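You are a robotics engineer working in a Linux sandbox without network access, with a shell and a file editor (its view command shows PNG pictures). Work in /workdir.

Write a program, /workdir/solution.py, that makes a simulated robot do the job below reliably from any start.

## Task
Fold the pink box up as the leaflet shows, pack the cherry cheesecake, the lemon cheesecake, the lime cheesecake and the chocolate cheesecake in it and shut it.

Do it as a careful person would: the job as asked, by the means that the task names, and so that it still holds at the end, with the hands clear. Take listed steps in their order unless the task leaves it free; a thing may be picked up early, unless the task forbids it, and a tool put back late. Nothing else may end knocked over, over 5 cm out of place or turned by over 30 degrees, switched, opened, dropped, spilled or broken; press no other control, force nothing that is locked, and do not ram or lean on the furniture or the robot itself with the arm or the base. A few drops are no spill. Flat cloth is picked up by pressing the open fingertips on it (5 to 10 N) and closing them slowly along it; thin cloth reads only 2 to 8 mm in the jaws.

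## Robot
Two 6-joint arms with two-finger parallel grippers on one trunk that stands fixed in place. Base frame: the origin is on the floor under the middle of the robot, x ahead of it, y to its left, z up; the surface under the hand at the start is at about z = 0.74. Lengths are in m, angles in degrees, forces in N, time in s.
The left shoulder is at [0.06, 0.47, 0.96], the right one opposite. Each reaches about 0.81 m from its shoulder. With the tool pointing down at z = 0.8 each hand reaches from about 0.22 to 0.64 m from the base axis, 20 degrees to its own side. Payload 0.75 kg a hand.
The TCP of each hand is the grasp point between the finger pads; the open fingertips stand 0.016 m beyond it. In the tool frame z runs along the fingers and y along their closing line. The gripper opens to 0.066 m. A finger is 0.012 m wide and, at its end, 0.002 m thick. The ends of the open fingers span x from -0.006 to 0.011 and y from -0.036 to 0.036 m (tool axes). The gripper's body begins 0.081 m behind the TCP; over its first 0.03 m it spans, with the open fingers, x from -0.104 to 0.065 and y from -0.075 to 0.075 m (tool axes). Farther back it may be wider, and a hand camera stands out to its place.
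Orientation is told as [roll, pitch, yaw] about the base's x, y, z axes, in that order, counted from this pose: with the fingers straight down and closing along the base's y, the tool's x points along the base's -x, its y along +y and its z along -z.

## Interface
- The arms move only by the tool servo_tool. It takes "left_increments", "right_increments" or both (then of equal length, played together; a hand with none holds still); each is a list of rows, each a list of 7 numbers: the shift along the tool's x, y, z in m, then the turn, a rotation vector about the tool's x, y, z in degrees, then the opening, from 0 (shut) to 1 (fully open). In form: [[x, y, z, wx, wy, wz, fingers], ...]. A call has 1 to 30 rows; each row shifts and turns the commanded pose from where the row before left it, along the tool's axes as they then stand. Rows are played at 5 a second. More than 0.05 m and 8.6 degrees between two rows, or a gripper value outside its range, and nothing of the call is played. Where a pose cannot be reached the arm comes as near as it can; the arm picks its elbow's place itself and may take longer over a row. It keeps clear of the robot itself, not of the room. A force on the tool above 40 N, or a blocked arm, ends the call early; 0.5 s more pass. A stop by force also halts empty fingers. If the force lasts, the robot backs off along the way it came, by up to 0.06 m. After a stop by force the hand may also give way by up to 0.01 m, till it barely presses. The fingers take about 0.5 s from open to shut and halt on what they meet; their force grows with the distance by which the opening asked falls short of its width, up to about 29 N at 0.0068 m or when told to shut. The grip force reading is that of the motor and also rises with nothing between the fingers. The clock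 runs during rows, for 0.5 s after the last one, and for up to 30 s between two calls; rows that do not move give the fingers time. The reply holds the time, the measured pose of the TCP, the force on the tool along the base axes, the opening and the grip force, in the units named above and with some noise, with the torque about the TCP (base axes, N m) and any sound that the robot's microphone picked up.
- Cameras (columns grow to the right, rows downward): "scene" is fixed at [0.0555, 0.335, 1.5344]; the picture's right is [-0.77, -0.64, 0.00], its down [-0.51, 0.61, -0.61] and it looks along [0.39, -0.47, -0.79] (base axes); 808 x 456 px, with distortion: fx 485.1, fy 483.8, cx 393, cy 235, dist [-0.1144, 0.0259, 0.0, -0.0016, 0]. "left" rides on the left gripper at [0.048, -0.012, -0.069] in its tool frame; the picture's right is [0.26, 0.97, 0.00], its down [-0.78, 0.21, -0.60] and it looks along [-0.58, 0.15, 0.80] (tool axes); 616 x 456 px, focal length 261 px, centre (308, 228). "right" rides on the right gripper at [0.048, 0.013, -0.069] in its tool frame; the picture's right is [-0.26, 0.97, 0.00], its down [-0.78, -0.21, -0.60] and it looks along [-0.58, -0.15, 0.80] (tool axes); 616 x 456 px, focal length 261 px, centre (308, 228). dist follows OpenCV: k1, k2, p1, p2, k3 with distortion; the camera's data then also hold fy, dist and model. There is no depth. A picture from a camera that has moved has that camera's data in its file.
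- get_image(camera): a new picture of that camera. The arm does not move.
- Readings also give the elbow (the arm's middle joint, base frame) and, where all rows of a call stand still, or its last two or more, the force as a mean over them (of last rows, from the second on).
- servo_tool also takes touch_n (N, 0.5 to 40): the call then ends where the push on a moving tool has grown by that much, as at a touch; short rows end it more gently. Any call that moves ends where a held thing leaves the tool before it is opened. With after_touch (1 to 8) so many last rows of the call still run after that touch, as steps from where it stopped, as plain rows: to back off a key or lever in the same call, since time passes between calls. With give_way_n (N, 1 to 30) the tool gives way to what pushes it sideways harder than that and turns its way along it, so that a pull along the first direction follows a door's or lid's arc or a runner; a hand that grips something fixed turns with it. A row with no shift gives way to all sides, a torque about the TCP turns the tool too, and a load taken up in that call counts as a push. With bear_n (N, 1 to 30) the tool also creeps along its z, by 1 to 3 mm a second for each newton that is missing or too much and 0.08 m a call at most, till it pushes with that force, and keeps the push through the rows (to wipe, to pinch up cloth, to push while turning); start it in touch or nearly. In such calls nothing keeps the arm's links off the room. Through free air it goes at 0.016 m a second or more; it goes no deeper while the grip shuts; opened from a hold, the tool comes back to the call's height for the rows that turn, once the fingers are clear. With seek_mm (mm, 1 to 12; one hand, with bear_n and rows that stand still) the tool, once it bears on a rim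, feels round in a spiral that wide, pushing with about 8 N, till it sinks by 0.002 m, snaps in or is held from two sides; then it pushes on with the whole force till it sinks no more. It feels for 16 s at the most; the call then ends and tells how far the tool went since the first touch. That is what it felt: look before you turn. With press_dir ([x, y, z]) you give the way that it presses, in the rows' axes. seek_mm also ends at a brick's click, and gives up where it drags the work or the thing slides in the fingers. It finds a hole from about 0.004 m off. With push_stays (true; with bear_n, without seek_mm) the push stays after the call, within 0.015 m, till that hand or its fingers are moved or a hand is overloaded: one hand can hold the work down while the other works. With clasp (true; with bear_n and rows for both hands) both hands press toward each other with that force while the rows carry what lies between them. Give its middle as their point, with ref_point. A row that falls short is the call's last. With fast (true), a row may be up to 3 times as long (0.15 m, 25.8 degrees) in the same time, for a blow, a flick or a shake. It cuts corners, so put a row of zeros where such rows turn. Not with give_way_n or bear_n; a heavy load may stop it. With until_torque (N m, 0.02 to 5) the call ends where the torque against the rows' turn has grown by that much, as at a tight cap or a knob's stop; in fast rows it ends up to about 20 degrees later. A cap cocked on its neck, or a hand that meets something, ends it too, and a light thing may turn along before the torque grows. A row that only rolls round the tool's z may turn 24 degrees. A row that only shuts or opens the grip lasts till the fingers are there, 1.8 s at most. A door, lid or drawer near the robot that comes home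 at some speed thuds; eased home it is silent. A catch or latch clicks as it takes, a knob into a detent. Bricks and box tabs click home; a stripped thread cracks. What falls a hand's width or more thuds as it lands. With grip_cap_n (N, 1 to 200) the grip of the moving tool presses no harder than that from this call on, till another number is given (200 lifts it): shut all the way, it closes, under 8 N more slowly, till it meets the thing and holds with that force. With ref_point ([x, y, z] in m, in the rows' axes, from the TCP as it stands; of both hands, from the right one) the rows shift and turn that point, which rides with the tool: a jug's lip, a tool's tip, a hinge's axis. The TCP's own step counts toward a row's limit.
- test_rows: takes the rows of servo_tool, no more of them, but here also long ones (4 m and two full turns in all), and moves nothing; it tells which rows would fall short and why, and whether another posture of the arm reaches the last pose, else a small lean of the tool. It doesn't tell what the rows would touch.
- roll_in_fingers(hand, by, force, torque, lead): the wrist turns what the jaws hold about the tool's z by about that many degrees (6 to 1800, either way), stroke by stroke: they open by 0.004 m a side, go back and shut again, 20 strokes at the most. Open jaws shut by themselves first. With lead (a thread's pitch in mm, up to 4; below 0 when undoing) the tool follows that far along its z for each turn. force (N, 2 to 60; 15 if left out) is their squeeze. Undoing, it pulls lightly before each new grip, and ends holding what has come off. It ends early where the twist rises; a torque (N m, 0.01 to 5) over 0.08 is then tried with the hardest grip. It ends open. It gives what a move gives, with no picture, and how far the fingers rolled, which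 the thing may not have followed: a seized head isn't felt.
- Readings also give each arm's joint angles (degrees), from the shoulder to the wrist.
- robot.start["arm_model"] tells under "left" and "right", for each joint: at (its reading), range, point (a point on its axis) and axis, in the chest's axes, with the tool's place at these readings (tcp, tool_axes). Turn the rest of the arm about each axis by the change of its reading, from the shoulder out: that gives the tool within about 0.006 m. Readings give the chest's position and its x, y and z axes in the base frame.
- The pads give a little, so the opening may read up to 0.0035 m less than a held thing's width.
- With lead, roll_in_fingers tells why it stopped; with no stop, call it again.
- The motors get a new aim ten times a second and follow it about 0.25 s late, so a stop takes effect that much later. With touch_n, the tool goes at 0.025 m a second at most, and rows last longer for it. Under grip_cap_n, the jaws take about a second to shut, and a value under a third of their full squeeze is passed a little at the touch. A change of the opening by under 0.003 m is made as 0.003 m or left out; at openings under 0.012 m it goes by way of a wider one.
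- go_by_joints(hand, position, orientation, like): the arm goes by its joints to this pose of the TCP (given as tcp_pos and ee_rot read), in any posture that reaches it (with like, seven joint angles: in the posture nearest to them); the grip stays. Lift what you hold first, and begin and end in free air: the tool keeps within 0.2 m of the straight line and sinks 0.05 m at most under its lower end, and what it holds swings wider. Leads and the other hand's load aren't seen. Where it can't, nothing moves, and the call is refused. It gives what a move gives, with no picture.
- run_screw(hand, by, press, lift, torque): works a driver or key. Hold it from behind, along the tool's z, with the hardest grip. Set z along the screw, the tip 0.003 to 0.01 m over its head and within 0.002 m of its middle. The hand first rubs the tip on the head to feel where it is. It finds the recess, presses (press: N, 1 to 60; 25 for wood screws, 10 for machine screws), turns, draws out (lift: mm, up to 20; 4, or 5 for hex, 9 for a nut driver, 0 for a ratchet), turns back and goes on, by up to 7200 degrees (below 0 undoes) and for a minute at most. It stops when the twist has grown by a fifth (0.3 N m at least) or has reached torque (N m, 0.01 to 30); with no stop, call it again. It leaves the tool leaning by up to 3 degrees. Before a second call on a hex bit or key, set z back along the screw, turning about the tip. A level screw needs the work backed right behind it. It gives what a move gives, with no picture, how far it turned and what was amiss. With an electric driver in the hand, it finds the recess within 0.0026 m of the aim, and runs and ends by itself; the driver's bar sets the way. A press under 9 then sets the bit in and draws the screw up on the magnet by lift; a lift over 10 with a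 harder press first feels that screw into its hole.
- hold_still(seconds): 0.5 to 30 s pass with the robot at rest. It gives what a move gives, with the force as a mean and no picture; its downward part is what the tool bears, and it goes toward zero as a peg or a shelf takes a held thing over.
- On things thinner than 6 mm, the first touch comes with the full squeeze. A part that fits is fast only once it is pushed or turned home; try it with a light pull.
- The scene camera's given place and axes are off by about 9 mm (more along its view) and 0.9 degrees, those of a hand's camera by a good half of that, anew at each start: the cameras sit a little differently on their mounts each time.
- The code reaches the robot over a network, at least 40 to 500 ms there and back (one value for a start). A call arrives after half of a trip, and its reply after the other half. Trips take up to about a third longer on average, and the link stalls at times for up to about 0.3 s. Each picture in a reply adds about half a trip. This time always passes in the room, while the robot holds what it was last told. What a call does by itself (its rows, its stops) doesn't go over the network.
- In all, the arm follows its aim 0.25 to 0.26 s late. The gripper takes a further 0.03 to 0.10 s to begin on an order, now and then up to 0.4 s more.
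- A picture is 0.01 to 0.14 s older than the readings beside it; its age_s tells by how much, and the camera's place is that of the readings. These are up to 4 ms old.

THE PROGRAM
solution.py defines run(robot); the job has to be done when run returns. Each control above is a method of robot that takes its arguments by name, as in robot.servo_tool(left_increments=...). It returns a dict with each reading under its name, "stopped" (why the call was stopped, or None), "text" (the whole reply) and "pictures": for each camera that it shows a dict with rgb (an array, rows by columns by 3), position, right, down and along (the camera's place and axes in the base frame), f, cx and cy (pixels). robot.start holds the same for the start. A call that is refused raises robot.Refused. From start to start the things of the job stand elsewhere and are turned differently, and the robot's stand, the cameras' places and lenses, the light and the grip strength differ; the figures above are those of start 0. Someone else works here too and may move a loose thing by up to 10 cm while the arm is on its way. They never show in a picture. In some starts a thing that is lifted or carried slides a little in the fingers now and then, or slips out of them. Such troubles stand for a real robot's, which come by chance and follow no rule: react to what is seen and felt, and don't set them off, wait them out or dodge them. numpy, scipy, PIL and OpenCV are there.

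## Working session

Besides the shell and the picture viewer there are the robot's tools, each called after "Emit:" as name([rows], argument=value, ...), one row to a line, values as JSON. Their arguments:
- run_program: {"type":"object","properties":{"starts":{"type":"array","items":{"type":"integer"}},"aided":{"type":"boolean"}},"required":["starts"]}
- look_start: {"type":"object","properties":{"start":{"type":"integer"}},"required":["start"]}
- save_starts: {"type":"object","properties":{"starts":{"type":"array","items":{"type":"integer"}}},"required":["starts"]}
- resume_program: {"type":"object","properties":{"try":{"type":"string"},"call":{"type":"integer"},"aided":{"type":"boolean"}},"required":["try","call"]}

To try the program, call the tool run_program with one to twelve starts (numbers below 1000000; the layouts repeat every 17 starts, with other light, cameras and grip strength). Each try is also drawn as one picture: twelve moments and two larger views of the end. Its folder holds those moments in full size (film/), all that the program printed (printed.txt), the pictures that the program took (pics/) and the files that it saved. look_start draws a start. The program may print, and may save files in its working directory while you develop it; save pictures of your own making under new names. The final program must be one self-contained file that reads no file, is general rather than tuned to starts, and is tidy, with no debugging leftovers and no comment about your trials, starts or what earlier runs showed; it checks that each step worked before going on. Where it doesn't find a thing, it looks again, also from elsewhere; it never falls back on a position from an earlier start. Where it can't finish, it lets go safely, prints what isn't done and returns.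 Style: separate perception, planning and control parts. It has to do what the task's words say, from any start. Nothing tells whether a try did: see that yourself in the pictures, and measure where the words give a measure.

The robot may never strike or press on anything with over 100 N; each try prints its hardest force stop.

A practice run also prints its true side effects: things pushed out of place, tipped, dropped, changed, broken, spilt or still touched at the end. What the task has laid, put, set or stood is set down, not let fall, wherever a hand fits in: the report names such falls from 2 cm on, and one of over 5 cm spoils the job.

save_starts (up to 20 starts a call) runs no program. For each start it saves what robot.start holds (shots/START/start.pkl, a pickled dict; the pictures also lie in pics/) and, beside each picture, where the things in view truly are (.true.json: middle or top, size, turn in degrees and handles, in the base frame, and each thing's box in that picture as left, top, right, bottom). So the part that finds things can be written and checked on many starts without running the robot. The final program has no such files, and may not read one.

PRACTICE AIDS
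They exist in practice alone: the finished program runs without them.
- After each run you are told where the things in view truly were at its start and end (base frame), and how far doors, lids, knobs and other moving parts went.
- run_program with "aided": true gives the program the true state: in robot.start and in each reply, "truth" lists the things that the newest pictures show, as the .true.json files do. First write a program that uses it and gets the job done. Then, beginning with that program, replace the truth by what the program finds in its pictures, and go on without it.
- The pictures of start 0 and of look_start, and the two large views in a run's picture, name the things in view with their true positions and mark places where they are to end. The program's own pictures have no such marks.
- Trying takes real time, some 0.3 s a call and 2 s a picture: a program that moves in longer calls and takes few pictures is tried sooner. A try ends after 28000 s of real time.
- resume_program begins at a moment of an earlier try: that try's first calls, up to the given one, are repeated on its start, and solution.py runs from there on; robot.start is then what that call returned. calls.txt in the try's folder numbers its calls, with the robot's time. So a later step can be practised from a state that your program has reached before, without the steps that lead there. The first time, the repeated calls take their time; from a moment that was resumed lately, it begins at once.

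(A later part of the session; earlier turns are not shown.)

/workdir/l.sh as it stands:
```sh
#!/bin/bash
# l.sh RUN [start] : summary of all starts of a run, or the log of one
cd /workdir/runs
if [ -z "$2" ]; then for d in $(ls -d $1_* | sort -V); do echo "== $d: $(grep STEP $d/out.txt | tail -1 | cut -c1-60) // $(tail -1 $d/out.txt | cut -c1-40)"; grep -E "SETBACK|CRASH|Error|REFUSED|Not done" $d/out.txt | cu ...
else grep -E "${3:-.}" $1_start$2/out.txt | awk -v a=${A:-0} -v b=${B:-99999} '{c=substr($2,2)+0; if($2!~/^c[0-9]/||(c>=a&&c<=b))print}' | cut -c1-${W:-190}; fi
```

```bash
cd /workdir; sed -n 400,700p src/parts/p5_job.py; cat src/parts/p4_control.py
```

```text
        self.pin('right', BASE_PINS['right'], 19)
        (above, low), wedge, away = front_scoop()
        rig.travel('left', above, world.box)
        box = self.aim('left')
        rig.approach('left', low, box)
        self.doubts.update(front=(0, 70), inner=(0, 60))
        rig.move(box, step=7, rest=4, left=wedge)
        rig.move(box, step=12, left=away)
        world.expect(6, front=35)
        world.loosen(4, 'inner', *EARS[::3])
        world.nudge(3, 1)
        self.inspect('left', BEFORE_FRONT)
        if world.angle('front') < 25:
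            raise Setback('the front wall did not come up')

    def roll_front(self):
        rig, world = self.rig, self.world
        if not self.locked:
            self.bring_box('roll')
            self.pin('right', BASE_PINS['right'], 19)
            rolls = [front_roll(tilt) for tilt in (30, 32, 34, 37, 40)]
            chosen = self.planner.choose('left', [sum(roll, []) for roll in rolls], world.box, 0)[0]
            begin, peck, ease, level, down = rolls[chosen]
            rig.clicks = 0
            rig.travel('left', begin[0].backed(25), world.box)
            box = self.aim('left')
            self.doubts.update(front=(0, 95), top=(0, 90), inner=(0, 130))
            rig.approach('left', begin, box)
            world.expect(15, front=55, top=15, inner=60)
            rig.move(box, step=7, rest=12, left=peck)
            rig.move(box, step=10, left=ease)
            rig.move(box, step=6, rest=3, left=level)
            rig.move(box, step=4, rest=3, left=down)
            self.release('right')
            self.lock(self.draw_in())
        self.rig.travel('right', ABOVE_LID, world.box)
        self.inspect('left', BEFORE_FRONT)
        if abs(world.angle('front') - 90) > 10:
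            self.locked = False
            raise Setback('the front wall does not stand')

    def draw_in(self):
        """Draw the box nearer by the half-rolled wall while the left hand comes upright."""
        place = self.planner.station(['lock'], self.planner.places_ahead('lock'), 0.008)[0]
        if place is None:
            raise Setback('there is no room to draw the box within reach')
        half = on_table((self.world.place + place) / 2)
        self.rig.move(step=8, turn=3, grip=Rig.FULL_GRIP, left=[
            straddling(-72, 27, 18, 17, x=ASIDE).on(half),
            straddling(-73, 22, 9, 14, x=ASIDE).on(on_table(place))])
        self.world.nudge(4, 1, place)
        return self.world.box

    def lock(self, box):
        """Close the double wall and drive its tabs into their slots."""
        rig, world = self.rig, self.world
        world.expect(5, front=90, top=45, inner=120, side_l=87, side_r=87)
        rig.move(box, step=2, rest=3, left=on_wall(20, 0, 8, ASIDE).jaws(0, rows=3))
        for tilt in (0, -6):
            if not rig.clicks and 13.5 < rig.gap('left') < 28:
                self.lever_inner_wall(box, tilt)
        if not rig.clicks and 6 < rig.gap('left') < 14:
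            self.press_ridge(box)
        if not rig.clicks:
            world.expect(15, front=70, top=40, inner=90)
            raise Setback('the tabs did not click')
        self.locked = True
        world.expect(1, front=90, side_l=89, side_r=89, **dict.fromkeys(EARS, 90))
        world.expect(3, top=77, inner=102)
        self.doubts = {'front': (40, 95)}
        wide = on_wall(17, 28, 8, ASIDE)
        rig.move(box, step=15, left=[wide.jaws(28, rows=3), wide.raised(60)])

    def lever_inner_wall(self, box, least_tilt):
        """Shut an inner wall whose tabs have run aground: the inner finger lifts it as it pushes."""
        levers = [wall_lever(tilt) for tilt in range(least_tilt, 7, 3)]
        down, shut = levers[self.planner.choose('left', [down for down, _ in levers], box, -0.003)[0]]
        self.rig.move(box, step=4, left=down)
        self.rig.move(box, step=2, rest=3, left=shut)

    def press_ridge(self, box):
        """Press on the closed wall's top, with the jaws just tight enough to guide the tabs."""
        rig = self.rig
        rig.travel('right', on_ridge(-10, 100), box)
        rig.move(box, step=14, right=[on_ridge(-76, 75), on_ridge(-76, 62)])
        for force, width in ((14, 7), (24, 7), (24, 9), (24, 0), *[(26, 10), (26, 0)] * 3):
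            if not rig.clicks:
                rig.move(box, step=2, rest=3, right=on_ridge(-75, 53, force),
                         left=on_wall(17, width, 8, ASIDE).jaws(width, rows=3).pressing(6))
        rig.move(box, step=12, right=[on_ridge(-75, 56), on_ridge(-70, 75), on_ridge(0, 110)])

    def raise_back(self):
        """Tip the box so that the right hand gets under the lid, and swing lid and back wall up."""
        rig, world = self.rig, self.world
        if world.angle('back') > 25:
            return
        self.bring_box('back', 'wings')
        self.inspect('right', ABOVE_LID)
        wall = self.grip_front(Rig.FULL_GRIP).jaws(0)
        box = world.box
        self.doubts.update(back=(0, 70), lid=(-10, 40))
        rig.travel('right', beyond_flap(345, 30), box)
        rig.move(box, turn=4, left=[wall.on(tipped(part * TIPPING)) for part in np.arange(1, 5) / 4])
        rig.move(box, step=12, right=beyond_flap(288, 22))
        rig.move(box, left=[wall.on(tipped(angle)) for angle in np.linspace(TIPPING, 0, 8)[1:]],
                 right=[under_flap(40 - angle, 0).on(tipped(angle))
                        for angle in np.linspace(TIPPING, 0, 8)[1:]])
        world.expect(8, back=36, lid=10)
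        world.nudge(4, 1.5)
        rig.move(box, rest=3, right=[under_flap(angle, 8) for angle in range(41, 91, 7)])
        rig.move(box, rest=18, right=[under_flap(91, angle) for angle in (15, 22, 30)])
        rig.move(box, right=[under_flap(91, 20), under_flap(91, 10),
                             *[under_flap(angle, 5) for angle in range(85, 29, -8)],
                             behind(280, 125), beyond_flap(360, 90)])
        rig.move(box, step=15, left=[wall.jaws(30, rows=3), wall.jaws(30).raised(60)])
        self.inspect('right', ABOVE_LID)
        if world.angle('back') < 25:
            raise Setback('the back wall did not come up')

    def fold_wings(self):
        def unfolded():
            return [name for name in (*WINGS, 'flap') if self.world.angle(name) < TWISTS[name].least]

        for name in unfolded():
            self.bring_box('wings')
            self.pin('left', BASE_PINS['left'], 15)
            self.doubts.update(back=(0, 60), lid=(-10, 40))
            self.twist(name)
            if name == 'flap':
                self.world.expect(6, back=min(self.world.angle('back'), 19))
            self.world.loosen(4, 'back', 'lid', name)
            self.inspect('right', ABOVE_LID)
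        if unfolded():
            raise Setback('a wing or the flap has sprung back')
        self.release()

    # ---- Packing and shutting --------------------------------------------------------------------

    def see_cake(self, flavour, near, reach):
        """The middle of a cake's top, seen by the left hand within reach of a point; or None."""
        picture = self.look('left')
        self.world.follow([picture])
        camera = self.world.camera(picture)[0]
        guesses = [s.top for s in find_cakes(picture, camera, near[2], near[:2] - reach - 0.03,
                                             near[:2] + reach + 0.03) if flavour_of(s.tint) == flavour]
        for guess in guesses + [near]:
            top, share = fit_rim(picture, camera, guess)
            if share > 0.4 and norm(top[:2] - near[:2]) < reach:
                return top
        return None

    def pack(self, flavour):
        rig, world = self.rig, self.world
        waiting = [name for name in FLAVOURS if name not in world.packed]
        self.bring_box('pack')
        if self.tried[flavour] or not world.packed:
            self.search_cakes(waiting)
        self.tried[flavour] += 1

        # Far cakes have to be held with leaning fingers, which suits the back row.
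        shoulder = rig.arms['left'].kinematics.shoulder
        waiting.sort(key=lambda name: -norm(world.cakes[name] - shoulder))
        spot = self.spots[waiting.index(flavour)]
        least = self.planner.spot_tilt(spot)
        tilt = self.take_cake(flavour, least)
        self.place_cake(on_cake(spot_top(spot), max(least, min(tilt, most_tilt(spot))), 90, 0))
        top = self.see_cake(flavour, apply(world.box, spot_top(spot)),
                            0.008 if self.tried[flavour] < 2 else 0.015)
        if top is None:
            raise Setback('the cake is not on its spot')
        world.packed[flavour] = apply(inverse(world.box), top)
        self.spots.remove(spot)

    def take_cake(self, flavour, least_tilt):
        """Lift a cake with a light grip; returns the fingers' tilt."""
        rig, world = self.rig, self.world
        grasp, top = self.planner.cake_grasp(flavour, least_tilt), world.cakes[flavour]
        rig.travel('left', on_cake(top, *grasp).raised(60))
        for height, reach in ((28, 0.03), (0, 0.01)):
            top = self.see_cake(flavour, top, reach)
            if top is None:
                raise Setback('the cake is not where it was seen')
            world.cakes[flavour] = top
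            key = on_cake(top, *grasp)
            if height:
                rig.approach('left', key.raised(height), tolerance=1.5)
        rig.move(step=8, free=True, left=key)
        rig.grasp('left', 'the cake', (34, 50), grip=4, rest=8)
        del world.cakes[flavour]
        self.taken_from, world.held = key.jaws(0), inverse(key.pose) @ pose(position=top)
        rig.move(step=12, left=self.taken_from.raised(45))
        return grasp[0]

    def place_cake(self, key):
        """Carry the cake to a key in the box, allowing for how it is seen to sit in the fingers."""
        rig, world = self.rig, self.world
        rig.travel('left', key.raised(65), world.box, lowest=73)
        picture = self.glance('left')
        if rig.gap('left') < 30:
            raise Setback('the cake slipped from the fingers')
        cake = world.tool('left') @ world.held
        top, share = fit_rim(picture, world.camera(picture)[0], cake[:3, 3], cake[:3, 2])
        slid = np.clip((top - cake[:3, 3]) @ world.box[:3, :3] / MM, -8, 8) * (share > 0.3)
        key = key.shifted(*-slid)
        rig.approach('left', key.raised(35), world.box, tolerance=2)
        self.set_down(key.on(world.box))
        world.nudge(2, 1)

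    def set_down(self, key):
        rig = self.rig
        rig.move(step=7, rest=2, left=key.raised(-1))
        self.world.held = None
        rig.move(left=key.raised(-1).jaws(55, rows=3))
        rig.move(step=12, left=key.jaws(55).raised(75))

    def put_back(self):
        """Set a cake that is still in the fingers down where it was taken."""
        if self.rig.gap('left') > 30:
            self.rig.travel('left', self.taken_from.raised(40), lowest=73)
            self.set_down(self.taken_from)
        self.world.held = None

    def swing_lid(self):
        """Scoop the lid up from behind and lean it over until the flap hangs above the front wall."""
        rig, world = self.rig, self.world
        box, back, lid = world.box, world.angle('back'), world.angle('lid')
        _, y, z = card_point('lid', 0, 276.2, 0, back=back, lid=lid)
        under = max(12, z - 50)
        rig.travel('right', behind(y + 30, z + 50, OPEN), box)
        rig.move(box, free=True, right=[behind(y + 25, under, OPEN), behind(y - 15, under, OPEN)])
        self.doubts.update(back=(0, 95), lid=(0, 95))
        rig.move(box, step=15, right=[behind_lid(angle, lid, 128, (angle - 90) / 5)
                                      for angle in np.linspace(back, 90, 9)])
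        rig.move(box, step=10, right=[
            behind_lid(90, angle, np.interp(angle, (10, 67), (128, 62)), force=angle / 22)
            for angle in np.linspace(min(lid + 8, 67), 67, 8)])
        world.expect(2, back=89)
        world.expect(4, lid=67)
        world.nudge(4, 1)

    def tuck(self):
        """Bend the flap in behind the front wall and press the lid down; the right hand backs the box."""
        rig, world = self.rig, self.world
        flap = world.angle('flap')
        rig.travel('left', on_flap(23, flap, 30, back=90), world.box)
        box = self.aim('left')
        rig.approach('left', on_flap(23, flap, 8, back=90), box)
        rig.move(box, step=5, left=on_flap(23, flap + 5))
        rig.approach('right', [behind_lid(90, 67, 62, -25), behind(100, 90, OPEN),
                               behind(94, 38, OPEN, at=(5, 0, 0))], box)
        backing = [behind(84, 38, OPEN, force=(0, -force, 0), at=(5, 0, 0)) for force in (1, 2.5)]
        rig.move(box, step=5, right=backing[0])
        self.doubts['flap'] = 0, 110
        rig.move(box, step=5, rest=3, right=backing[1],
                 left=[on_flap(23, angle, force=(angle - 55) / 20) for angle in (70, 80, 90, 100, 106)])
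        rig.move(box, rest=3, left=[on_flap(slope, np.interp(slope, (12, 17), (100, 106)), force=2.5)
                                    for slope in (20, 17, 14, 12)])
        rig.move(box, turn=5, rest=3, left=[on_lid(11, 30, 30, 2), on_lid(10, 10, 32, 2), on_lid(9, 3, 32, 2)])
        rig.move(box, step=4, rest=12, left=[on_lid(5, 3, 32, 3), on_lid(1, 3, 32, 5), on_lid(0, 3, 32, 12)])
        rig.move(box, step=6, left=[on_lid(0, 3, 32, off=5), on_lid(0, 3, 32, off=50)],
                 right=behind(110, 70, OPEN))
        world.expect(2, back=87, lid=92, flap=88)
        world.nudge(4, 1)

    def is_shut(self):
        angle = self.world.angle
        return angle('back') > 80 and angle('back', 'lid') > 174 and angle('flap') > 70

    def shut(self):
        rig, world = self.rig, self.world
        if not self.is_shut():
            self.bring_box('pack')
            self.go_to_view('left', BEFORE_FRONT)
            self.inspect('right', ABOVE_LID)
            self.swing_lid()
            self.inspect('left', BEFORE_FRONT)
            self.tuck()
            self.inspect('left', BEFORE_FRONT)
        if not self.is_shut():
            raise Setback('the lid is not down')
        rig.travel('left', on_front_edge(90), world.box)
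        box = self.aim('left')
        rig.approach('left', on_front_edge(61), box, tolerance=1)
        rig.move(box, step=3, rest=3, left=[on_front_edge(54, 4), on_front_edge(52, 24)])
        rig.wait(25)
        rig.move(box, step=10, left=[on_front_edge(54), on_front_edge(100)])
        self.doubts.update(back=(40, 95), lid=(40, 95))
        self.inspect('left', BEFORE_FRONT)
        if not self.is_shut():
            raise Setback('the lid has come up again')


def run(robot):
    Job(robot).run()


# ==================================================================================================
# Control: the soft arms, and the calls to the robot
# ==================================================================================================

class Arm:
    """An arm's readings, its commanded pose, and a model of how its joints sag, rub and give."""

    STIFFNESS = np.array([165.0, 210, 300, 80, 150, 13])
    MOST_PUSH = 31                           # keeps the force reading under the robot's stop

    def __init__(self, start, hand):
        self.hand, self.kinematics = hand, Kinematics(start, hand)
        self.read(start)
        self.mount = inverse(self.reading) @ camera_pose(start['pictures'][hand])
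        self.opening = self.width / MM
        self.way = np.zeros(6)               # in which each joint last moved, from -1 to 1
        self.holding = False                 # whether it would matter if the jaws lost their hold
        self.adrift = False                  # whether the commanded pose is only roughly known
        self.play = np.radians([0, 1.25, 0.35, 0, 0, 0, 0.17, 1.1, 0.47, 0.15, 0.25, 0.18, 2, 1.7])
        self.play_covariance = np.diag(np.radians(
            [0.03, 0.25, 0.2, 0.1, 0.1, 0.05, 0.05, 0.25, 0.12, 0.05, 0.08, 0.05, 1, 0.5]) ** 2)
        self.stand_still()

    def read(self, reply):
        self.reading = tool_pose(reply, self.hand)
        joints = np.radians(reply[self.hand + '_joint angles'])[Kinematics.JOINTS]
        self.joints = self.kinematics.solve(self.reading, joints)[0]
        self.width = reply[self.hand + '_grip_width']

    def stand_still(self):
        """Take the measured pose as the commanded one."""
        self.commanded, self.aim, self.wrench = self.reading, self.joints, np.zeros(6)

    def lag(self, joints, way):
        """The matrix that takes the figures of sag and friction to reading less command."""
        far = norm(self.kinematics.stretch(self.kinematics.forward(joints))[:2]) - 0.45
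        matrix = np.c_[np.eye(6), -np.diag(way), np.zeros((6, 2))]
        matrix[1, 12:] = far, -way[1] * far
        return matrix

    def command(self, joints, wrench):
        """The pose to command so that the joints come to these and the tool pushes with a wrench."""
        self.way = np.clip(self.way + (joints - self.aim) / np.radians(0.12), -1, 1)
        self.aim, self.wrench = joints, wrench
        size = norm(wrench[:3])
        lag = self.lag(joints, self.way * (1 - 0.5 * min(1, size / 18))) @ self.play
        jacobian = self.kinematics.jacobian(joints)[1]
        if size > 1:
            friction = self.STIFFNESS * (self.lag(joints, np.zeros(6)) @ self.play - lag)
            rub = np.linalg.lstsq(jacobian.T, friction, rcond=1e-3)[0][:3] @ wrench[:3] / size
            wrench = wrench * min(1, max(10, self.MOST_PUSH - rub) / size)
        return self.kinematics.forward(joints - lag + jacobian.T @ wrench / self.STIFFNESS)

    def learn(self, before):
        """Refine the figures of sag and friction after a move through free air."""
        commanded, error = self.kinematics.solve(self.commanded, self.joints)
        moved = (self.joints - before) * self.way > np.radians(0.3)
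        short = (self.aim - self.joints) * self.way > np.radians(0.05)
        use = (np.abs(self.way) > 0.99) & (moved | short)
        matrix = self.lag(self.joints, self.way)[use]
        surprise = (self.joints - commanded)[use] - matrix @ self.play
        if error > 1e-4 or not use.any() or np.abs(surprise).max() > np.radians(2):
            return
        drift = [0.01, 0.06, 0.04, 0.02, 0.02, 0.02, 0.01, 0.05, 0.03, 0.01, 0.01, 0.01, 0, 0]
        covariance = self.play_covariance + np.diag(np.radians(drift) ** 2)
        noise = np.diag(np.radians([0.06, 0.15, 0.15, 0.1, 0.1, 0.15])[use] ** 2)
        gain = covariance @ matrix.T @ np.linalg.inv(matrix @ covariance @ matrix.T + noise)
        self.play = self.play + gain @ surprise
        self.play_covariance = covariance - gain @ matrix @ covariance


def split(start, end, least=0):
    """The shifts and turns of the rows from one pose to another, each with the pose it ends at."""
    change, rows = inverse(start) @ end, []
    shift, turn = change[:3, 3], rotvec(change[:3, :3])
    count = int(max(norm(shift) / 0.049, np.degrees(norm(turn)) / 8.5, least)) + 1
    for i in range(count):
        row = np.r_[rot(-turn * i / count) @ shift / count, np.degrees(turn / count)]
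        start = start @ pose(rot(turn / count), row[:3])
        rows.append((row.tolist(), start))
    return rows


class Rig:
    """Moves the hands through keys and takes the pictures."""

    FULL_GRIP = 200

    def __init__(self, robot):
        self.robot = robot
        self.arms = {hand: Arm(robot.start, hand) for hand in HANDS}
        self.world = World(robot.start, self.arms)
        self.planner = Planner(self.world)
        self.goal = {hand: Key(self.world.tool(hand)) for hand in HANDS}
        self.clicks = 0

    def call(self, control, **arguments):
        try:
            reply = getattr(self.robot, control)(**arguments)
        except self.robot.Refused as refusal:
            raise Refusal(f'{control} was refused: {refusal}') from refusal
        if control != 'get_image':
            for arm in self.arms.values():
                arm.read(reply)
        self.clicks += sum(line.count('click') for line in reply['text'].splitlines()
                           if line.startswith('heard'))
        return reply

    def anchor(self, hand, commanded, joints):
        """Command a pose outright, in the posture nearest to these joints."""
        turn = Rotation.from_matrix(commanded[:3, :3] @ FINGERS_DOWN).as_euler('xyz', degrees=True)
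        reply = self.call('go_by_joints', hand=hand, position=commanded[:3, 3].tolist(),
                          orientation=turn.tolist(),
                          like=np.degrees(np.insert(joints, 2, 0)).tolist())
        self.arms[hand].adrift = False
        return reply

    def check(self, reply, moving=()):
        """Halt the moving hands if a call was cut short; returns the reason if it is harmless."""
        reason = reply['stopped'] or ''.join(re.findall(r'.*out of reach.*', reply['text']))
        slipped = 'left the tool' in reason
        if not reason or slipped and not any(
                arm.holding and hand in reason for hand, arm in self.arms.items()):
            return reason
        for hand in moving:
            arm = self.arms[hand]
            arm.stand_still()
            arm.commanded = arm.command(arm.joints, np.zeros(6))
            self.goal[hand] = Key(self.world.tool(hand))
        self.resume()
        raise (Slipped if slipped else Unreachable if 'out of reach' in reason else Setback)(reason)

    def resume(self, poses=None):
        """Restore the commanded poses, for which a stop has put the measured ones."""
        measured = {hand: arm.reading for hand, arm in self.arms.items()}
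        for hand, arm in self.arms.items():
            commanded = (poses or {}).get(hand, arm.commanded)
            try:
                self.anchor(hand, commanded, arm.joints)
            except Refusal:
                arm.adrift = True
                self.call('servo_tool', **{hand + '_increments': [
                    row + [arm.opening / OPEN] for row, _ in split(measured[hand], commanded)]})

    def look(self, camera):
        return self.world.picture(camera, self.call('get_image', camera=camera)['pictures'][camera])

    def wait(self, seconds):
        if self.check(self.call('hold_still', seconds=seconds)):
            self.resume()

    def gap(self, hand):
        """The opening that the jaws read, in millimetres."""
        return self.arms[hand].width / MM

    def error(self, hand):
        return apply(self.world.tool(hand), TIP) - self.goal[hand].tip

    def path(self, hand, keys, step, turn):
        """The tool's pose, its opening and its wrench for each row on the way through keys."""
        arm, last, path = self.arms[hand], self.goal[hand], []
        opening, wrench = arm.opening, arm.wrench
        for key in keys:
            opening = float(np.clip(opening if key.width is None else key.width, 0, OPEN))
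            swing = rotvec(key.pose[:3, :3] @ last.pose[:3, :3].T)
            shift, more = key.tip - last.tip, key.wrench - wrench
            count = int(np.ceil(max(norm(shift) / MM / step, np.degrees(norm(swing)) / turn,
                                    norm(more[:3]) / 6, key.rows, 1)))
            for part in np.arange(1, count + 1) / count:
                axes = rot(swing * part) @ last.pose[:3, :3]
                path.append((pose(axes, last.tip + shift * part - axes @ TIP), opening,
                             wrench + more * part))
            last, wrench = key, key.wrench
        joints = [arm.aim]
        for tool, _, _ in path:
            joints.append(self.planner.joints(hand, tool, joints[-1]))
        return [(q, opening, wrench) for q, (_, opening, wrench) in zip(joints[1:], path)]

    def rows(self, hand, path):
        """The rows that command a path, each with the pose that it ends at."""
        arm, rows = self.arms[hand], []
        for joints, opening, wrench in path:
            last, swing = arm.commanded, np.abs(joints - arm.aim).max()
            arm.commanded = arm.command(joints, wrench)
            arm.holding &= opening <= arm.opening
            arm.opening = opening
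            rows += [(row + [opening / OPEN], end)
                     for row, end in split(last, arm.commanded, swing / 0.25)]
        return rows

    def play(self, rows, options):
        """Play the hands' rows, which are equal in number, going on after harmless stops."""
        done, count = 0, max(map(len, rows.values()))
        while done < count:
            increments = {hand + '_increments': [row for row, _ in rows[hand][done:done + 30]]
                          for hand in rows}
            reason = self.check(self.call('servo_tool', **increments, **options), rows)
            stopped_in = re.search(r'row (\d+)', reason)
            done = min(count, done + (max(1, int(stopped_in[1])) if stopped_in else 30))
            if reason:
                self.resume({hand: rows[hand][done - 1][1] for hand in rows})

    def move(self, frame=None, step=30, turn=7, rest=1, grip=None, free=False, **keys):
        """Take one hand or both through keys in a frame, by so many mm and degrees a row.

        rest rows of standing still follow. grip caps the jaws' force from now on. A free move
        touches nothing, so that the arms' play can be learnt from it.
        """
        frame = np.eye(4) if frame is None else frame
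        keys = {hand: [key.on(frame) for key in (k if isinstance(k, list) else [k])]
                for hand, k in keys.items()}
        paths = {hand: self.path(hand, keys[hand], step, turn) for hand in keys}
        before = {hand: self.arms[hand].joints for hand in keys}
        rows = {hand: self.rows(hand, paths[hand]) for hand in keys}
        count = max(map(len, rows.values())) + rest
        for hand in keys:
            row, last = rows[hand][-1]
            rows[hand] += [([0.0] * 6 + row[6:], last)] * (count - len(rows[hand]))
            self.goal[hand] = Key(keys[hand][-1].pose)
        self.play(rows, {} if grip is None else {'grip_cap_n': grip})
        for hand in keys if free else ():
            self.arms[hand].learn(before[hand])

    def set_jaws(self, hand, width, grip=FULL_GRIP, rest=1):
        self.move(grip=grip, rest=rest, **{hand: self.goal[hand].jaws(width, rows=3)})

    def grasp(self, hand, thing, widths, grip=FULL_GRIP, rest=1):
        """Shut the jaws on a thing that has to read between two widths."""
        self.set_jaws(hand, 0, grip, rest)
        if not widths[0] < self.gap(hand) < widths[1]:
            raise Setback(f'{thing} is not between the fingers')
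        self.arms[hand].holding = True

    def jump(self, hand, key):
        """Go by the joints to a key in the base frame; this also fixes the commanded pose."""
        arm = self.arms[hand]
        before = arm.aim = arm.joints
        near = norm(key.tip - apply(self.world.tool(hand), TIP)) < 0.03
        joints = self.planner.joints(hand, key.pose, before) if near \
            else self.planner.posture(hand, key.pose)
        commanded = arm.command(joints, np.zeros(6))
        reply = self.anchor(hand, commanded, joints)
        arm.commanded, self.goal[hand] = commanded, Key(key.pose)
        if self.check(reply, [hand]):
            self.resume()
        arm.learn(before)

    def travel(self, hand, key, frame=None, lowest=0):
        """Go through free air to a key."""
        key = key if frame is None else key.on(frame)
        self.move(turn=8, free=True, **{hand: self.planner.route(hand, self.goal[hand], key, lowest)})
        if norm(self.error(hand)) > 0.012 or self.arms[hand].adrift:
            with contextlib.suppress(Refusal):
                self.jump(hand, key)

    def approach(self, hand, keys, frame=None, tolerance=2):
        """Go straight through free air, and correct until the fingertips are at the last key."""
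        self.move(frame, step=14, free=True, **{hand: keys})
        with contextlib.suppress(Unreachable):
            for _ in range(3):
                if norm(self.error(hand)) > tolerance * MM:
                    self.arms[hand].aim = self.arms[hand].joints
                    self.move(free=True, **{hand: self.goal[hand]})

    def rebase(self, hand, key):
        """Take a key as the hand's goal, without counting the change as a move of its joints."""
        arm = self.arms[hand]
        arm.aim, self.goal[hand] = self.planner.joints(hand, key.pose, arm.joints), Key(key.pose)
```

```bash
cd /workdir; A=265 W=250 ./l.sh 062 29 | head -60; echo; A=360 B=400 W=250 ./l.sh 062 27 'see|SETB|!|STEP|station'; echo; A=225 B=262 W=250 ./l.sh 062 22 'see|SETB|!|STEP|station'; A=72 B=90 W=250 ./l.sh 062 22
```

```text
 734 c265     m raise_back l tip [1 -74 81] err [1 2 -1] F [-2 4 -2] w30.4 sq0
 736 c266     m inspect.go_to_view.travel r tip [0 302 260] err [0 2 0] F [0 -0 -3] w66.0 sq0
 736 c267   see raise_back.inspect r ok 113/122 s0.001 c1336 0.5s E[370 -125 184] sR89 sL90 bR90 bL90 fR90 fL90 F90 T77 I102 B36 L10 | T[369 -121 184]
 736 c267 STEP fold the wings and the flap 10:12:00 cpu 51
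 741 c268     m fold_wings.pin.travel l tip [0 -10 70] err [0 0 -1] F [-0 2 2] w66.0 sq0
 741 c269   see pin.aim.glance l ok 133/138 s0.000 c7424 0.2s E[369 -124 184] sR89 sL90 bR90 bL90 fR90 fL90 F90 T77 I102 B36 L10 | T[369 -121 184]
 744 c270     m fold_wings.pin.approach l tip [-0 -11 14] err [-0 -0 -0] F [-2 1 1] w60.1 sq0
 746 c271     m fold_wings.pin l tip [-0 -11 6] err [-0 -1 0] F [4 -7 18] w60.1 sq0
 751 c272     m fold_wings.twist.travel r tip [131 231 144] err [-1 3 1] F [-3 2 -1] w26.1 sq0
 751 c273   see twist.aim.glance r ok 107/115 s0.000 c965 0.2s E[369 -124 184] sR89 sL90 bR91 bL91 fR90 fL90 F90 T77 I102 B36 L9 | T[369 -122 184]
 753 c274     m fold_wings.twist.approach r tip [110 204 114] err [1 2 0] F [4 1 2] w26.1 sq0
 754 c275     m fold_wings.twist.approach r tip [109 203 113] err [0 1 -1] F [1 1 1] w26.1 sq0
 756 c276     m twist.grasp.set_jaws r tip [109 202 113] err [-0 1 -1] F [5 5 6] w1.7 sq32
 765 c278     m fold_wings.twist r tip [48 196 121] err [1 2 0] F [7 3 2] w2.3 sq32
 780 c280     m fold_wings.twist r tip [74 190 180] err [2 -1 0] F [0 -1 -4] w19.8 sq0
 783 c281     m inspect.go_to_view.travel r tip [1 298 260] err [1 -2 -0] F [4 -2 -2] w66.0 sq0
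 783 c282   see fold_wings.inspect r ok 106/148 s0.003 c1396 1.1s E[370 -127 184] sR88 sL90 bR90 bL90 fR90 fL90 wR96 F90 T77 I102 B38 L6 | T[370 -123 184]
 783 c282   station ('wings',) [325 -118 192] 13 2.7s
 790 c283     m fold_wings.bring_box.release l tip [1 -12 88] err [-0 1 -2] F [-0 -0 -3] w60.1 sq0
 793 c284     m inspect.go_to_view.travel l tip [1 -136 178] err [1 -1 -2] F [-3 6 -1] w66.0 sq0
 793 c285   see slide_by_front.grip_front.inspect l ok 237/256 s0.000 c2102 0.2s E[370 -127 184] sR89 sL90 bR91 bL91 fR90 fL90 wR94 F90 T76 I102 B39 L5 | T[370 -122 184] OFF P-7 L10
 798 c286     m slide_by_front.grip_front.travel l tip [0 -75 79] err [0 1 2] F [4 -8 0] w36.0 sq0
 798 c287   see grip_front.aim.glance l ok 32/35 s0.000 c4459 0.1s E[370 -126 184] sR89 sL89 bR91 bL90 fR90 fL90 wR94 F90 T76 I102 B39 L5 | T[370 -122 184] OFF P-7
 801 c288     m slide_by_front.grip_front.approach l tip [1 -75 23] err [1 1 1] F [0 1 1] w36.0 sq0
 804 c289     m grip_front.grasp.set_jaws l tip [1 -75 20] err [1 1 -2] F [-0 0 5] w10.2 sq6
 807 c290     m fold_wings.bring_box.slide_by_front l tip [54 -88 19] err [-0 -1 -3] F [-4 8 -3] w9.9 sq6
 810 c291     m fold_wings.bring_box.slide_by_front l tip [1 -75 92] err [1 1 -0] F [0 -0 -3] w36.0 sq0
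 814 c292     m inspect.go_to_view.travel l tip [0 -136 178] err [0 -1 -2] F [-2 6 -0] w66.0 sq0
 814 c293   see bring_box.slide_by_front.inspect l ok 223/248 s0.000 c2069 0.2s E[327 -121 192] sR90 sL90 bR91 bL90 fR90 fL90 wR93 F90 T76 I102 B39 L5 | T[327 -115 192] OFF P-7 L8
 818 c294     m fold_wings.pin.travel l tip [-1 -9 71] err [-1 1 1] F [2 -9 0] w66.0 sq0
 818 c295   see pin.aim.glance l ok 121/151 s0.001 c7689 0.2s E[327 -120 192] sR89 sL90 bR91 bL90 fR90 fL90 wR93 F90 T76 I102 B39 L4 | T[327 -115 192]
 820 c296     m fold_wings.pin.approach l tip [0 -9 16] err [0 1 2] F [0 -0 2] w60.1 sq0
 822 c297     m fold_wings.pin.approach l tip [0 -10 15] err [0 1 1] F [1 -2 1] w60.1 sq0
 824 c298     m fold_wings.pin l tip [0 -12 5] err [0 -1 -0] F [0 -4 18] w60.1 sq0
 828 c299     m fold_wings.twist.travel r tip [-130 223 142] err [1 -9 2] F [9 -1 0] w25.7 sq0
 828 c300   see twist.aim.glance r BAD 23/283 s0.004 c1187 0.5s E[327 -120 192] sR89 sL90 bR91 bL90 fR90 fL90 wR93 F90 T76 I102 B39 L4 | T[327 -115 192]
 828 c300 SETBACK fold the wings and the flap : the box is not as it was last seen @ fold_wings:2406 twist:2242 aim:1956 glance:1949
 828 c300 PRINT fold the wings and the flap: the box is not as it was last seen
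 828 c300     m recover.let_go r tip [-130 223 142] err [1 -9 2] F [9 -1 0] w25.7 sq0
 828 c300 SETBACK in recover: the right hand cannot reach [ 0.53 -0.35  0.91] @ recover:2056 let_go:2051 move:1823 path:1787 joints:1394
 828 c300 PRINT fold the wings and the flap: the right hand cannot reach [ 0.53 -0.35  0.91]
 828 c300     m recover.let_go r tip [-130 223 142] err [1 -9 2] F [9 -1 0] w25.7 sq0
 828 c300 SETBACK in recover: the right hand cannot reach [ 0.53 -0.35  0.91] @ recover:2056 let_go:2051 move:1823 path:1787 joints:1394
 828 c300 PRINT fold the wings and the flap: the right hand cannot reach [ 0.53 -0.35  0.91]
 828 c300     m recover.let_go r tip [-130 223 142] err [1 -9 2] F [9 -1 0] w25.7 sq0
 828 c300 SETBACK in recover: the right hand cannot reach [ 0.53 -0.35  0.91] @ recover:2056 let_go:2051 move:1823 path:1787 joints:1394
 828 c300 PRINT fold the wings and the flap: the right hand cannot reach [ 0.53 -0.35  0.91]
 828 c300     m recover.let_go r tip [-130 223 142] err [1 -9 2] F [9 -1 0] w25.7 sq0
 828 c300 SETBACK in recover: the right hand cannot reach [ 0.53 -0.35  0.91] @ recover:2056 let_go:2051 move:1823 path:1787 joints:1394
 828 c300 PRINT fold the wings and the flap: the right hand cannot reach [ 0.53 -0.35  0.91]
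 828 c300     m recover.let_go r tip [-130 223 142] err [1 -9 2] F [9 -1 0] w25.7 sq0
 828 c300 SETBACK in recover: the right hand cannot reach [ 0.53 -0.35  0.91] @ recover:2056 let_go:2051 move:1823 path:1787 joints:1394
 828 c300 PRINT fold the wings and the flap: the right hand cannot reach [ 0.53 -0.35  0.91]
 828 c300     m recover.let_go r tip [-130 223 142] err [1 -9 2] F [9 -1 0] w25.7 sq0
 828 c300 SETBACK in recover: the right hand cannot reach [ 0.53 -0.35  0.91] @ recover:2056 let_go:2051 move:1823 path:1787 joints:1394
 828 c300 PRINT fold the wings and the flap: the right hand cannot reach [ 0.53 -0.35  0.91]
 828 c300     m recover.let_go r tip [-130 223 142] err [1 -9 2] F [9 -1 0] w25.7 sq0
 828 c300 SETBACK in recover: the right hand cannot reach [ 0.53 -0.35  0.91] @ recover:2056 let_go:2051 move:1823 path:1787 joints:1394
 828 c300 PRINT fold the wings and the flap: the right hand cannot reach [ 0.53 -0.35  0.91]
 828 c300     m withdraw.let_go r tip [-130 223 142] err [1 -9 2] F [9 -1 0] w25.7 sq0

1001 c364   see fold_wings.inspect r ok 120/154 s0.003 c1507 1.3s E[327 -133 192] sR88 sL89 bR90 bL90 fR90 fL90 wR94 F90 T76 I102 B40 L3 | T[328 -128 192]
1008 c366   see twist.aim.glance r ok 173/227 s0.011 c1045 0.3s E[329 -135 192] sR88 sL89 bR91 bL90 fR90 fL90 wR94 F89 T76 I102 B40 L4 | T[328 -128 192]
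1040 c374   see fold_wings.inspect r ok 105/123 s0.000 c1453 1.4s E[329 -133 192] sR88 sL89 bR91 bL90 fR90 fL90 wR94 wL95 F89 T76 I102 B40 | T[328 -128 192]
1046 c376   see twist.aim.glance r BAD 98/128 s0.053 c603 0.5s E[329 -133 192] sR88 sL89 bR91 bL90 fR90 fL90 wR94 wL95 F89 T76 I102 B40 | T[328 -128 192] OFF P-7
1046 c376 SETBACK fold the wings and the flap : the box is not as it was last seen @ fold_wings:2406 twist:2242 aim:1956 glance:1949
1046 c376 PRINT fold the wings and the flap: the box is not as it was last seen
1058 c380   see recover.inspect r ok 107/124 s0.000 c1445 1.1s E[329 -133 192] sR88 sL89 bR91 bL90 fR90 fL90 wR94 wL95 F89 T76 I102 B40 | T[328 -128 192] OFF P-7 L7
1064 c382   see pin.aim.glance l ok 133/151 s0.000 c7542 0.2s E[327 -132 192] sR88 sL89 bR91 bL89 fR90 fL90 wR94 wL95 F89 T76 I102 B41 | T[328 -128 192] OFF B37
1072 c386   see twist.aim.glance r ok 105/127 s0.037 c816 0.2s E[327 -133 192] sR88 sL89 bR91 bL89 fR90 fL90 wR94 wL95 F89 T76 I102 B41 | T[328 -129 192] OFF P-7
1092 c392   see fold_wings.inspect r ok 118/123 s0.001 c1343 1.2s E[326 -133 192] sR88 sL89 bR91 bL89 fR90 fL90 wR93 wL95 F89 T76 I102 B10 L18 P52 | T[328 -129 192] OFF B17
1097 c393 STEP pack the cherry cheesecake 10:25:03 cpu 108
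1097 c393   station ('pack',) [325 -119 190] -5 3.8s
1104 c395   see slide_by_front.grip_front.inspect l ok 206/222 s0.000 c1822 0.2s E[326 -133 192] sR89 sL90 bR92 bL89 fR90 fL90 wR94 wL95 F90 T76 I102 B12 L16 P51 | T[328 -129 192] OFF T80 P57
1109 c397   see grip_front.aim.glance l ok 17/24 s0.000 c4407 0.2s E[326 -132 192] sR89 sL89 bR92 bL90 fR90 fL90 wR94 wL95 F90 T76 I102 B12 L16 P51 | T[328 -129 192] OFF T80

 554 c226   see raise_front.crease_up.inspect r ok 148/206 s0.003 c2365 0.3s E[322 -246 183] sR83 sL81 bR90 bL90 fR88 fL82 | T[321 -246 183] OFF fL86
 554 c226   station ('front', 'roll') [320 -216 183] 10 5.0s
 564 c229   see slide_by_side.aim.glance r ok 46/80 s0.001 c3996 0.2s E[323 -246 183] sR82 sL81 bR90 bL90 fR88 fL84 | T[321 -246 183]
 575 c235   see bring_box.slide_by_side.inspect r ok 195/245 s0.001 c3358 0.2s E[321 -218 183] sR82 sL82 bR90 bL90 fR87 fL85 I3 | T[319 -216 183]
 579 c237   see crease_up.pinch.glance r ok 75/79 s0.000 c6857 0.2s E[320 -218 183] sR82 sL82 bR90 bL90 fR87 fL85 I3 | T[319 -216 183]
 601 c248   see raise_front.crease_up.inspect r ok 106/198 s0.025 c2525 0.4s E[320 -218 184] sR82 sL82 bR90 bL89 fR87 fL85 I-20 | T[319 -233 183] OFF I7
 606 c250   see crease_up.pinch.glance r BAD 11/74 s0.019 c5785 0.3s E[320 -218 184] sR82 sL82 bR90 bL89 fR87 fL85 I-20 | T[319 -233 183] OFF I7
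 606 c250 SETBACK raise the front wall : the box is not as it was last seen @ raise_front:2277 crease_up:2225 pinch:2157 glance:1949
 606 c250 PRINT raise the front wall: the box is not as it was last seen
 615 c254   see recover.inspect r ok 118/202 s0.011 c3237 0.5s E[313 -230 183] sR86 sL83 bR72 bL74 fR99 fL101 I-18 | T[319 -233 183] OFF bL90 bR89 sR82 fL86 fR87
 620 c256   see crease_up.pinch.glance r ok 56/94 s0.000 c6430 0.2s E[316 -233 183] sR87 sL83 bR74 bL76 fR95 fL101 I-18 | T[319 -233 183] OFF I7 fR87 fL86 sR82 bL90
 174 c72   see raise_sides.crease_up.inspect r ok 190/205 s0.000 c4023 0.5s E[369 -238 188] sL82 | T[366 -236 189]
 178 c73     m crease_up.pinch.travel r tip [101 -1 29] err [-1 -1 2] F [-1 -0 2] w65.7 sq0
 178 c74   see crease_up.pinch.glance r ok 92/107 s0.000 c7475 0.2s E[369 -239 189] sL82 | T[366 -236 189]
 180 c75     m pinch.stand.approach r tip [102 -1 8] err [-0 -1 -0] F [-1 -1 3] w65.7 sq0
 182 c76     m crease_up.pinch.stand r tip [102 -0 2] err [1 -0 0] F [1 1 21] w65.9 sq0
 183 c77     m crease_up.pinch.lift_edge r tip [102 -0 2] err [0 0 -0] F [-1 1 35] w65.5 sq0
 184 c78   ! pinch.lift_edge.play stopped in row 1 (right hand): the force on the tool passed its limit at 43 N (the readings are from after the stop); the commanded pose is now the measured one
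 186 c80     m crease_up.pinch.lift_edge r tip [103 -0 2] err [-0 0 -0] F [4 1 4] w64.3 sq2
 189 c81     m crease_up.pinch.unpinch r tip [103 2 66] err [1 2 -2] F [1 0 -4] w64.0 sq0
 189 c81 SETBACK raise the two sides : stopped in row 1 (right hand): the force on the tool passed its limit at 43 N (the readings are from after the stop); the commanded pose is now the measured one @ raise_sides:2236 crease_up:2225 pinch:2166 lift_
 189 c81 PRINT raise the two sides: stopped in row 1 (right hand): the force on the tool passed its limit at 43 N (the readings are from after the stop); the commanded pose is now the measured one
 192 c82     m recover.let_go r tip [103 1 127] err [1 2 -1] F [-0 -1 -3] w64.0 sq0
 193 c83     m recover.travel l tip [-55 -426 196] err [1 -1 6] F [1 -1 -1] w66.0 sq0
 196 c84     m inspect.go_to_view.travel r tip [1 60 168] err [1 -0 -2] F [4 1 -1] w64.0 sq0
 196 c85   see recover.inspect r ok 180/199 s0.000 c4044 0.5s E[368 -239 189] sL82 | T[366 -236 189]
 196 c85   station ('side_r',) [380 -214 173] 13 0.4s
 199 c86     m bring_box.slide_by_side.travel l tip [-57 -425 195] err [1 -0 5] F [1 -1 -0] w66.0 sq0
 202 c87     m bring_box.slide_by_side.travel r tip [-91 -1 74] err [1 -1 1] F [5 2 -0] w40.0 sq0
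 202 c88   see slide_by_side.aim.glance r ok 65/85 s0.000 c4059 0.2s E[369 -239 189] sL81 | T[366 -236 189]
 204 c89     m bring_box.slide_by_side.approach r tip [-85 -1 25] err [-0 -1 1] F [-1 0 2] w40.0 sq0
 205 c90     m slide_by_side.grasp.set_jaws r tip [-84 -1 24] err [0 -1 1] F [1 1 9] w2.1 sq22
```

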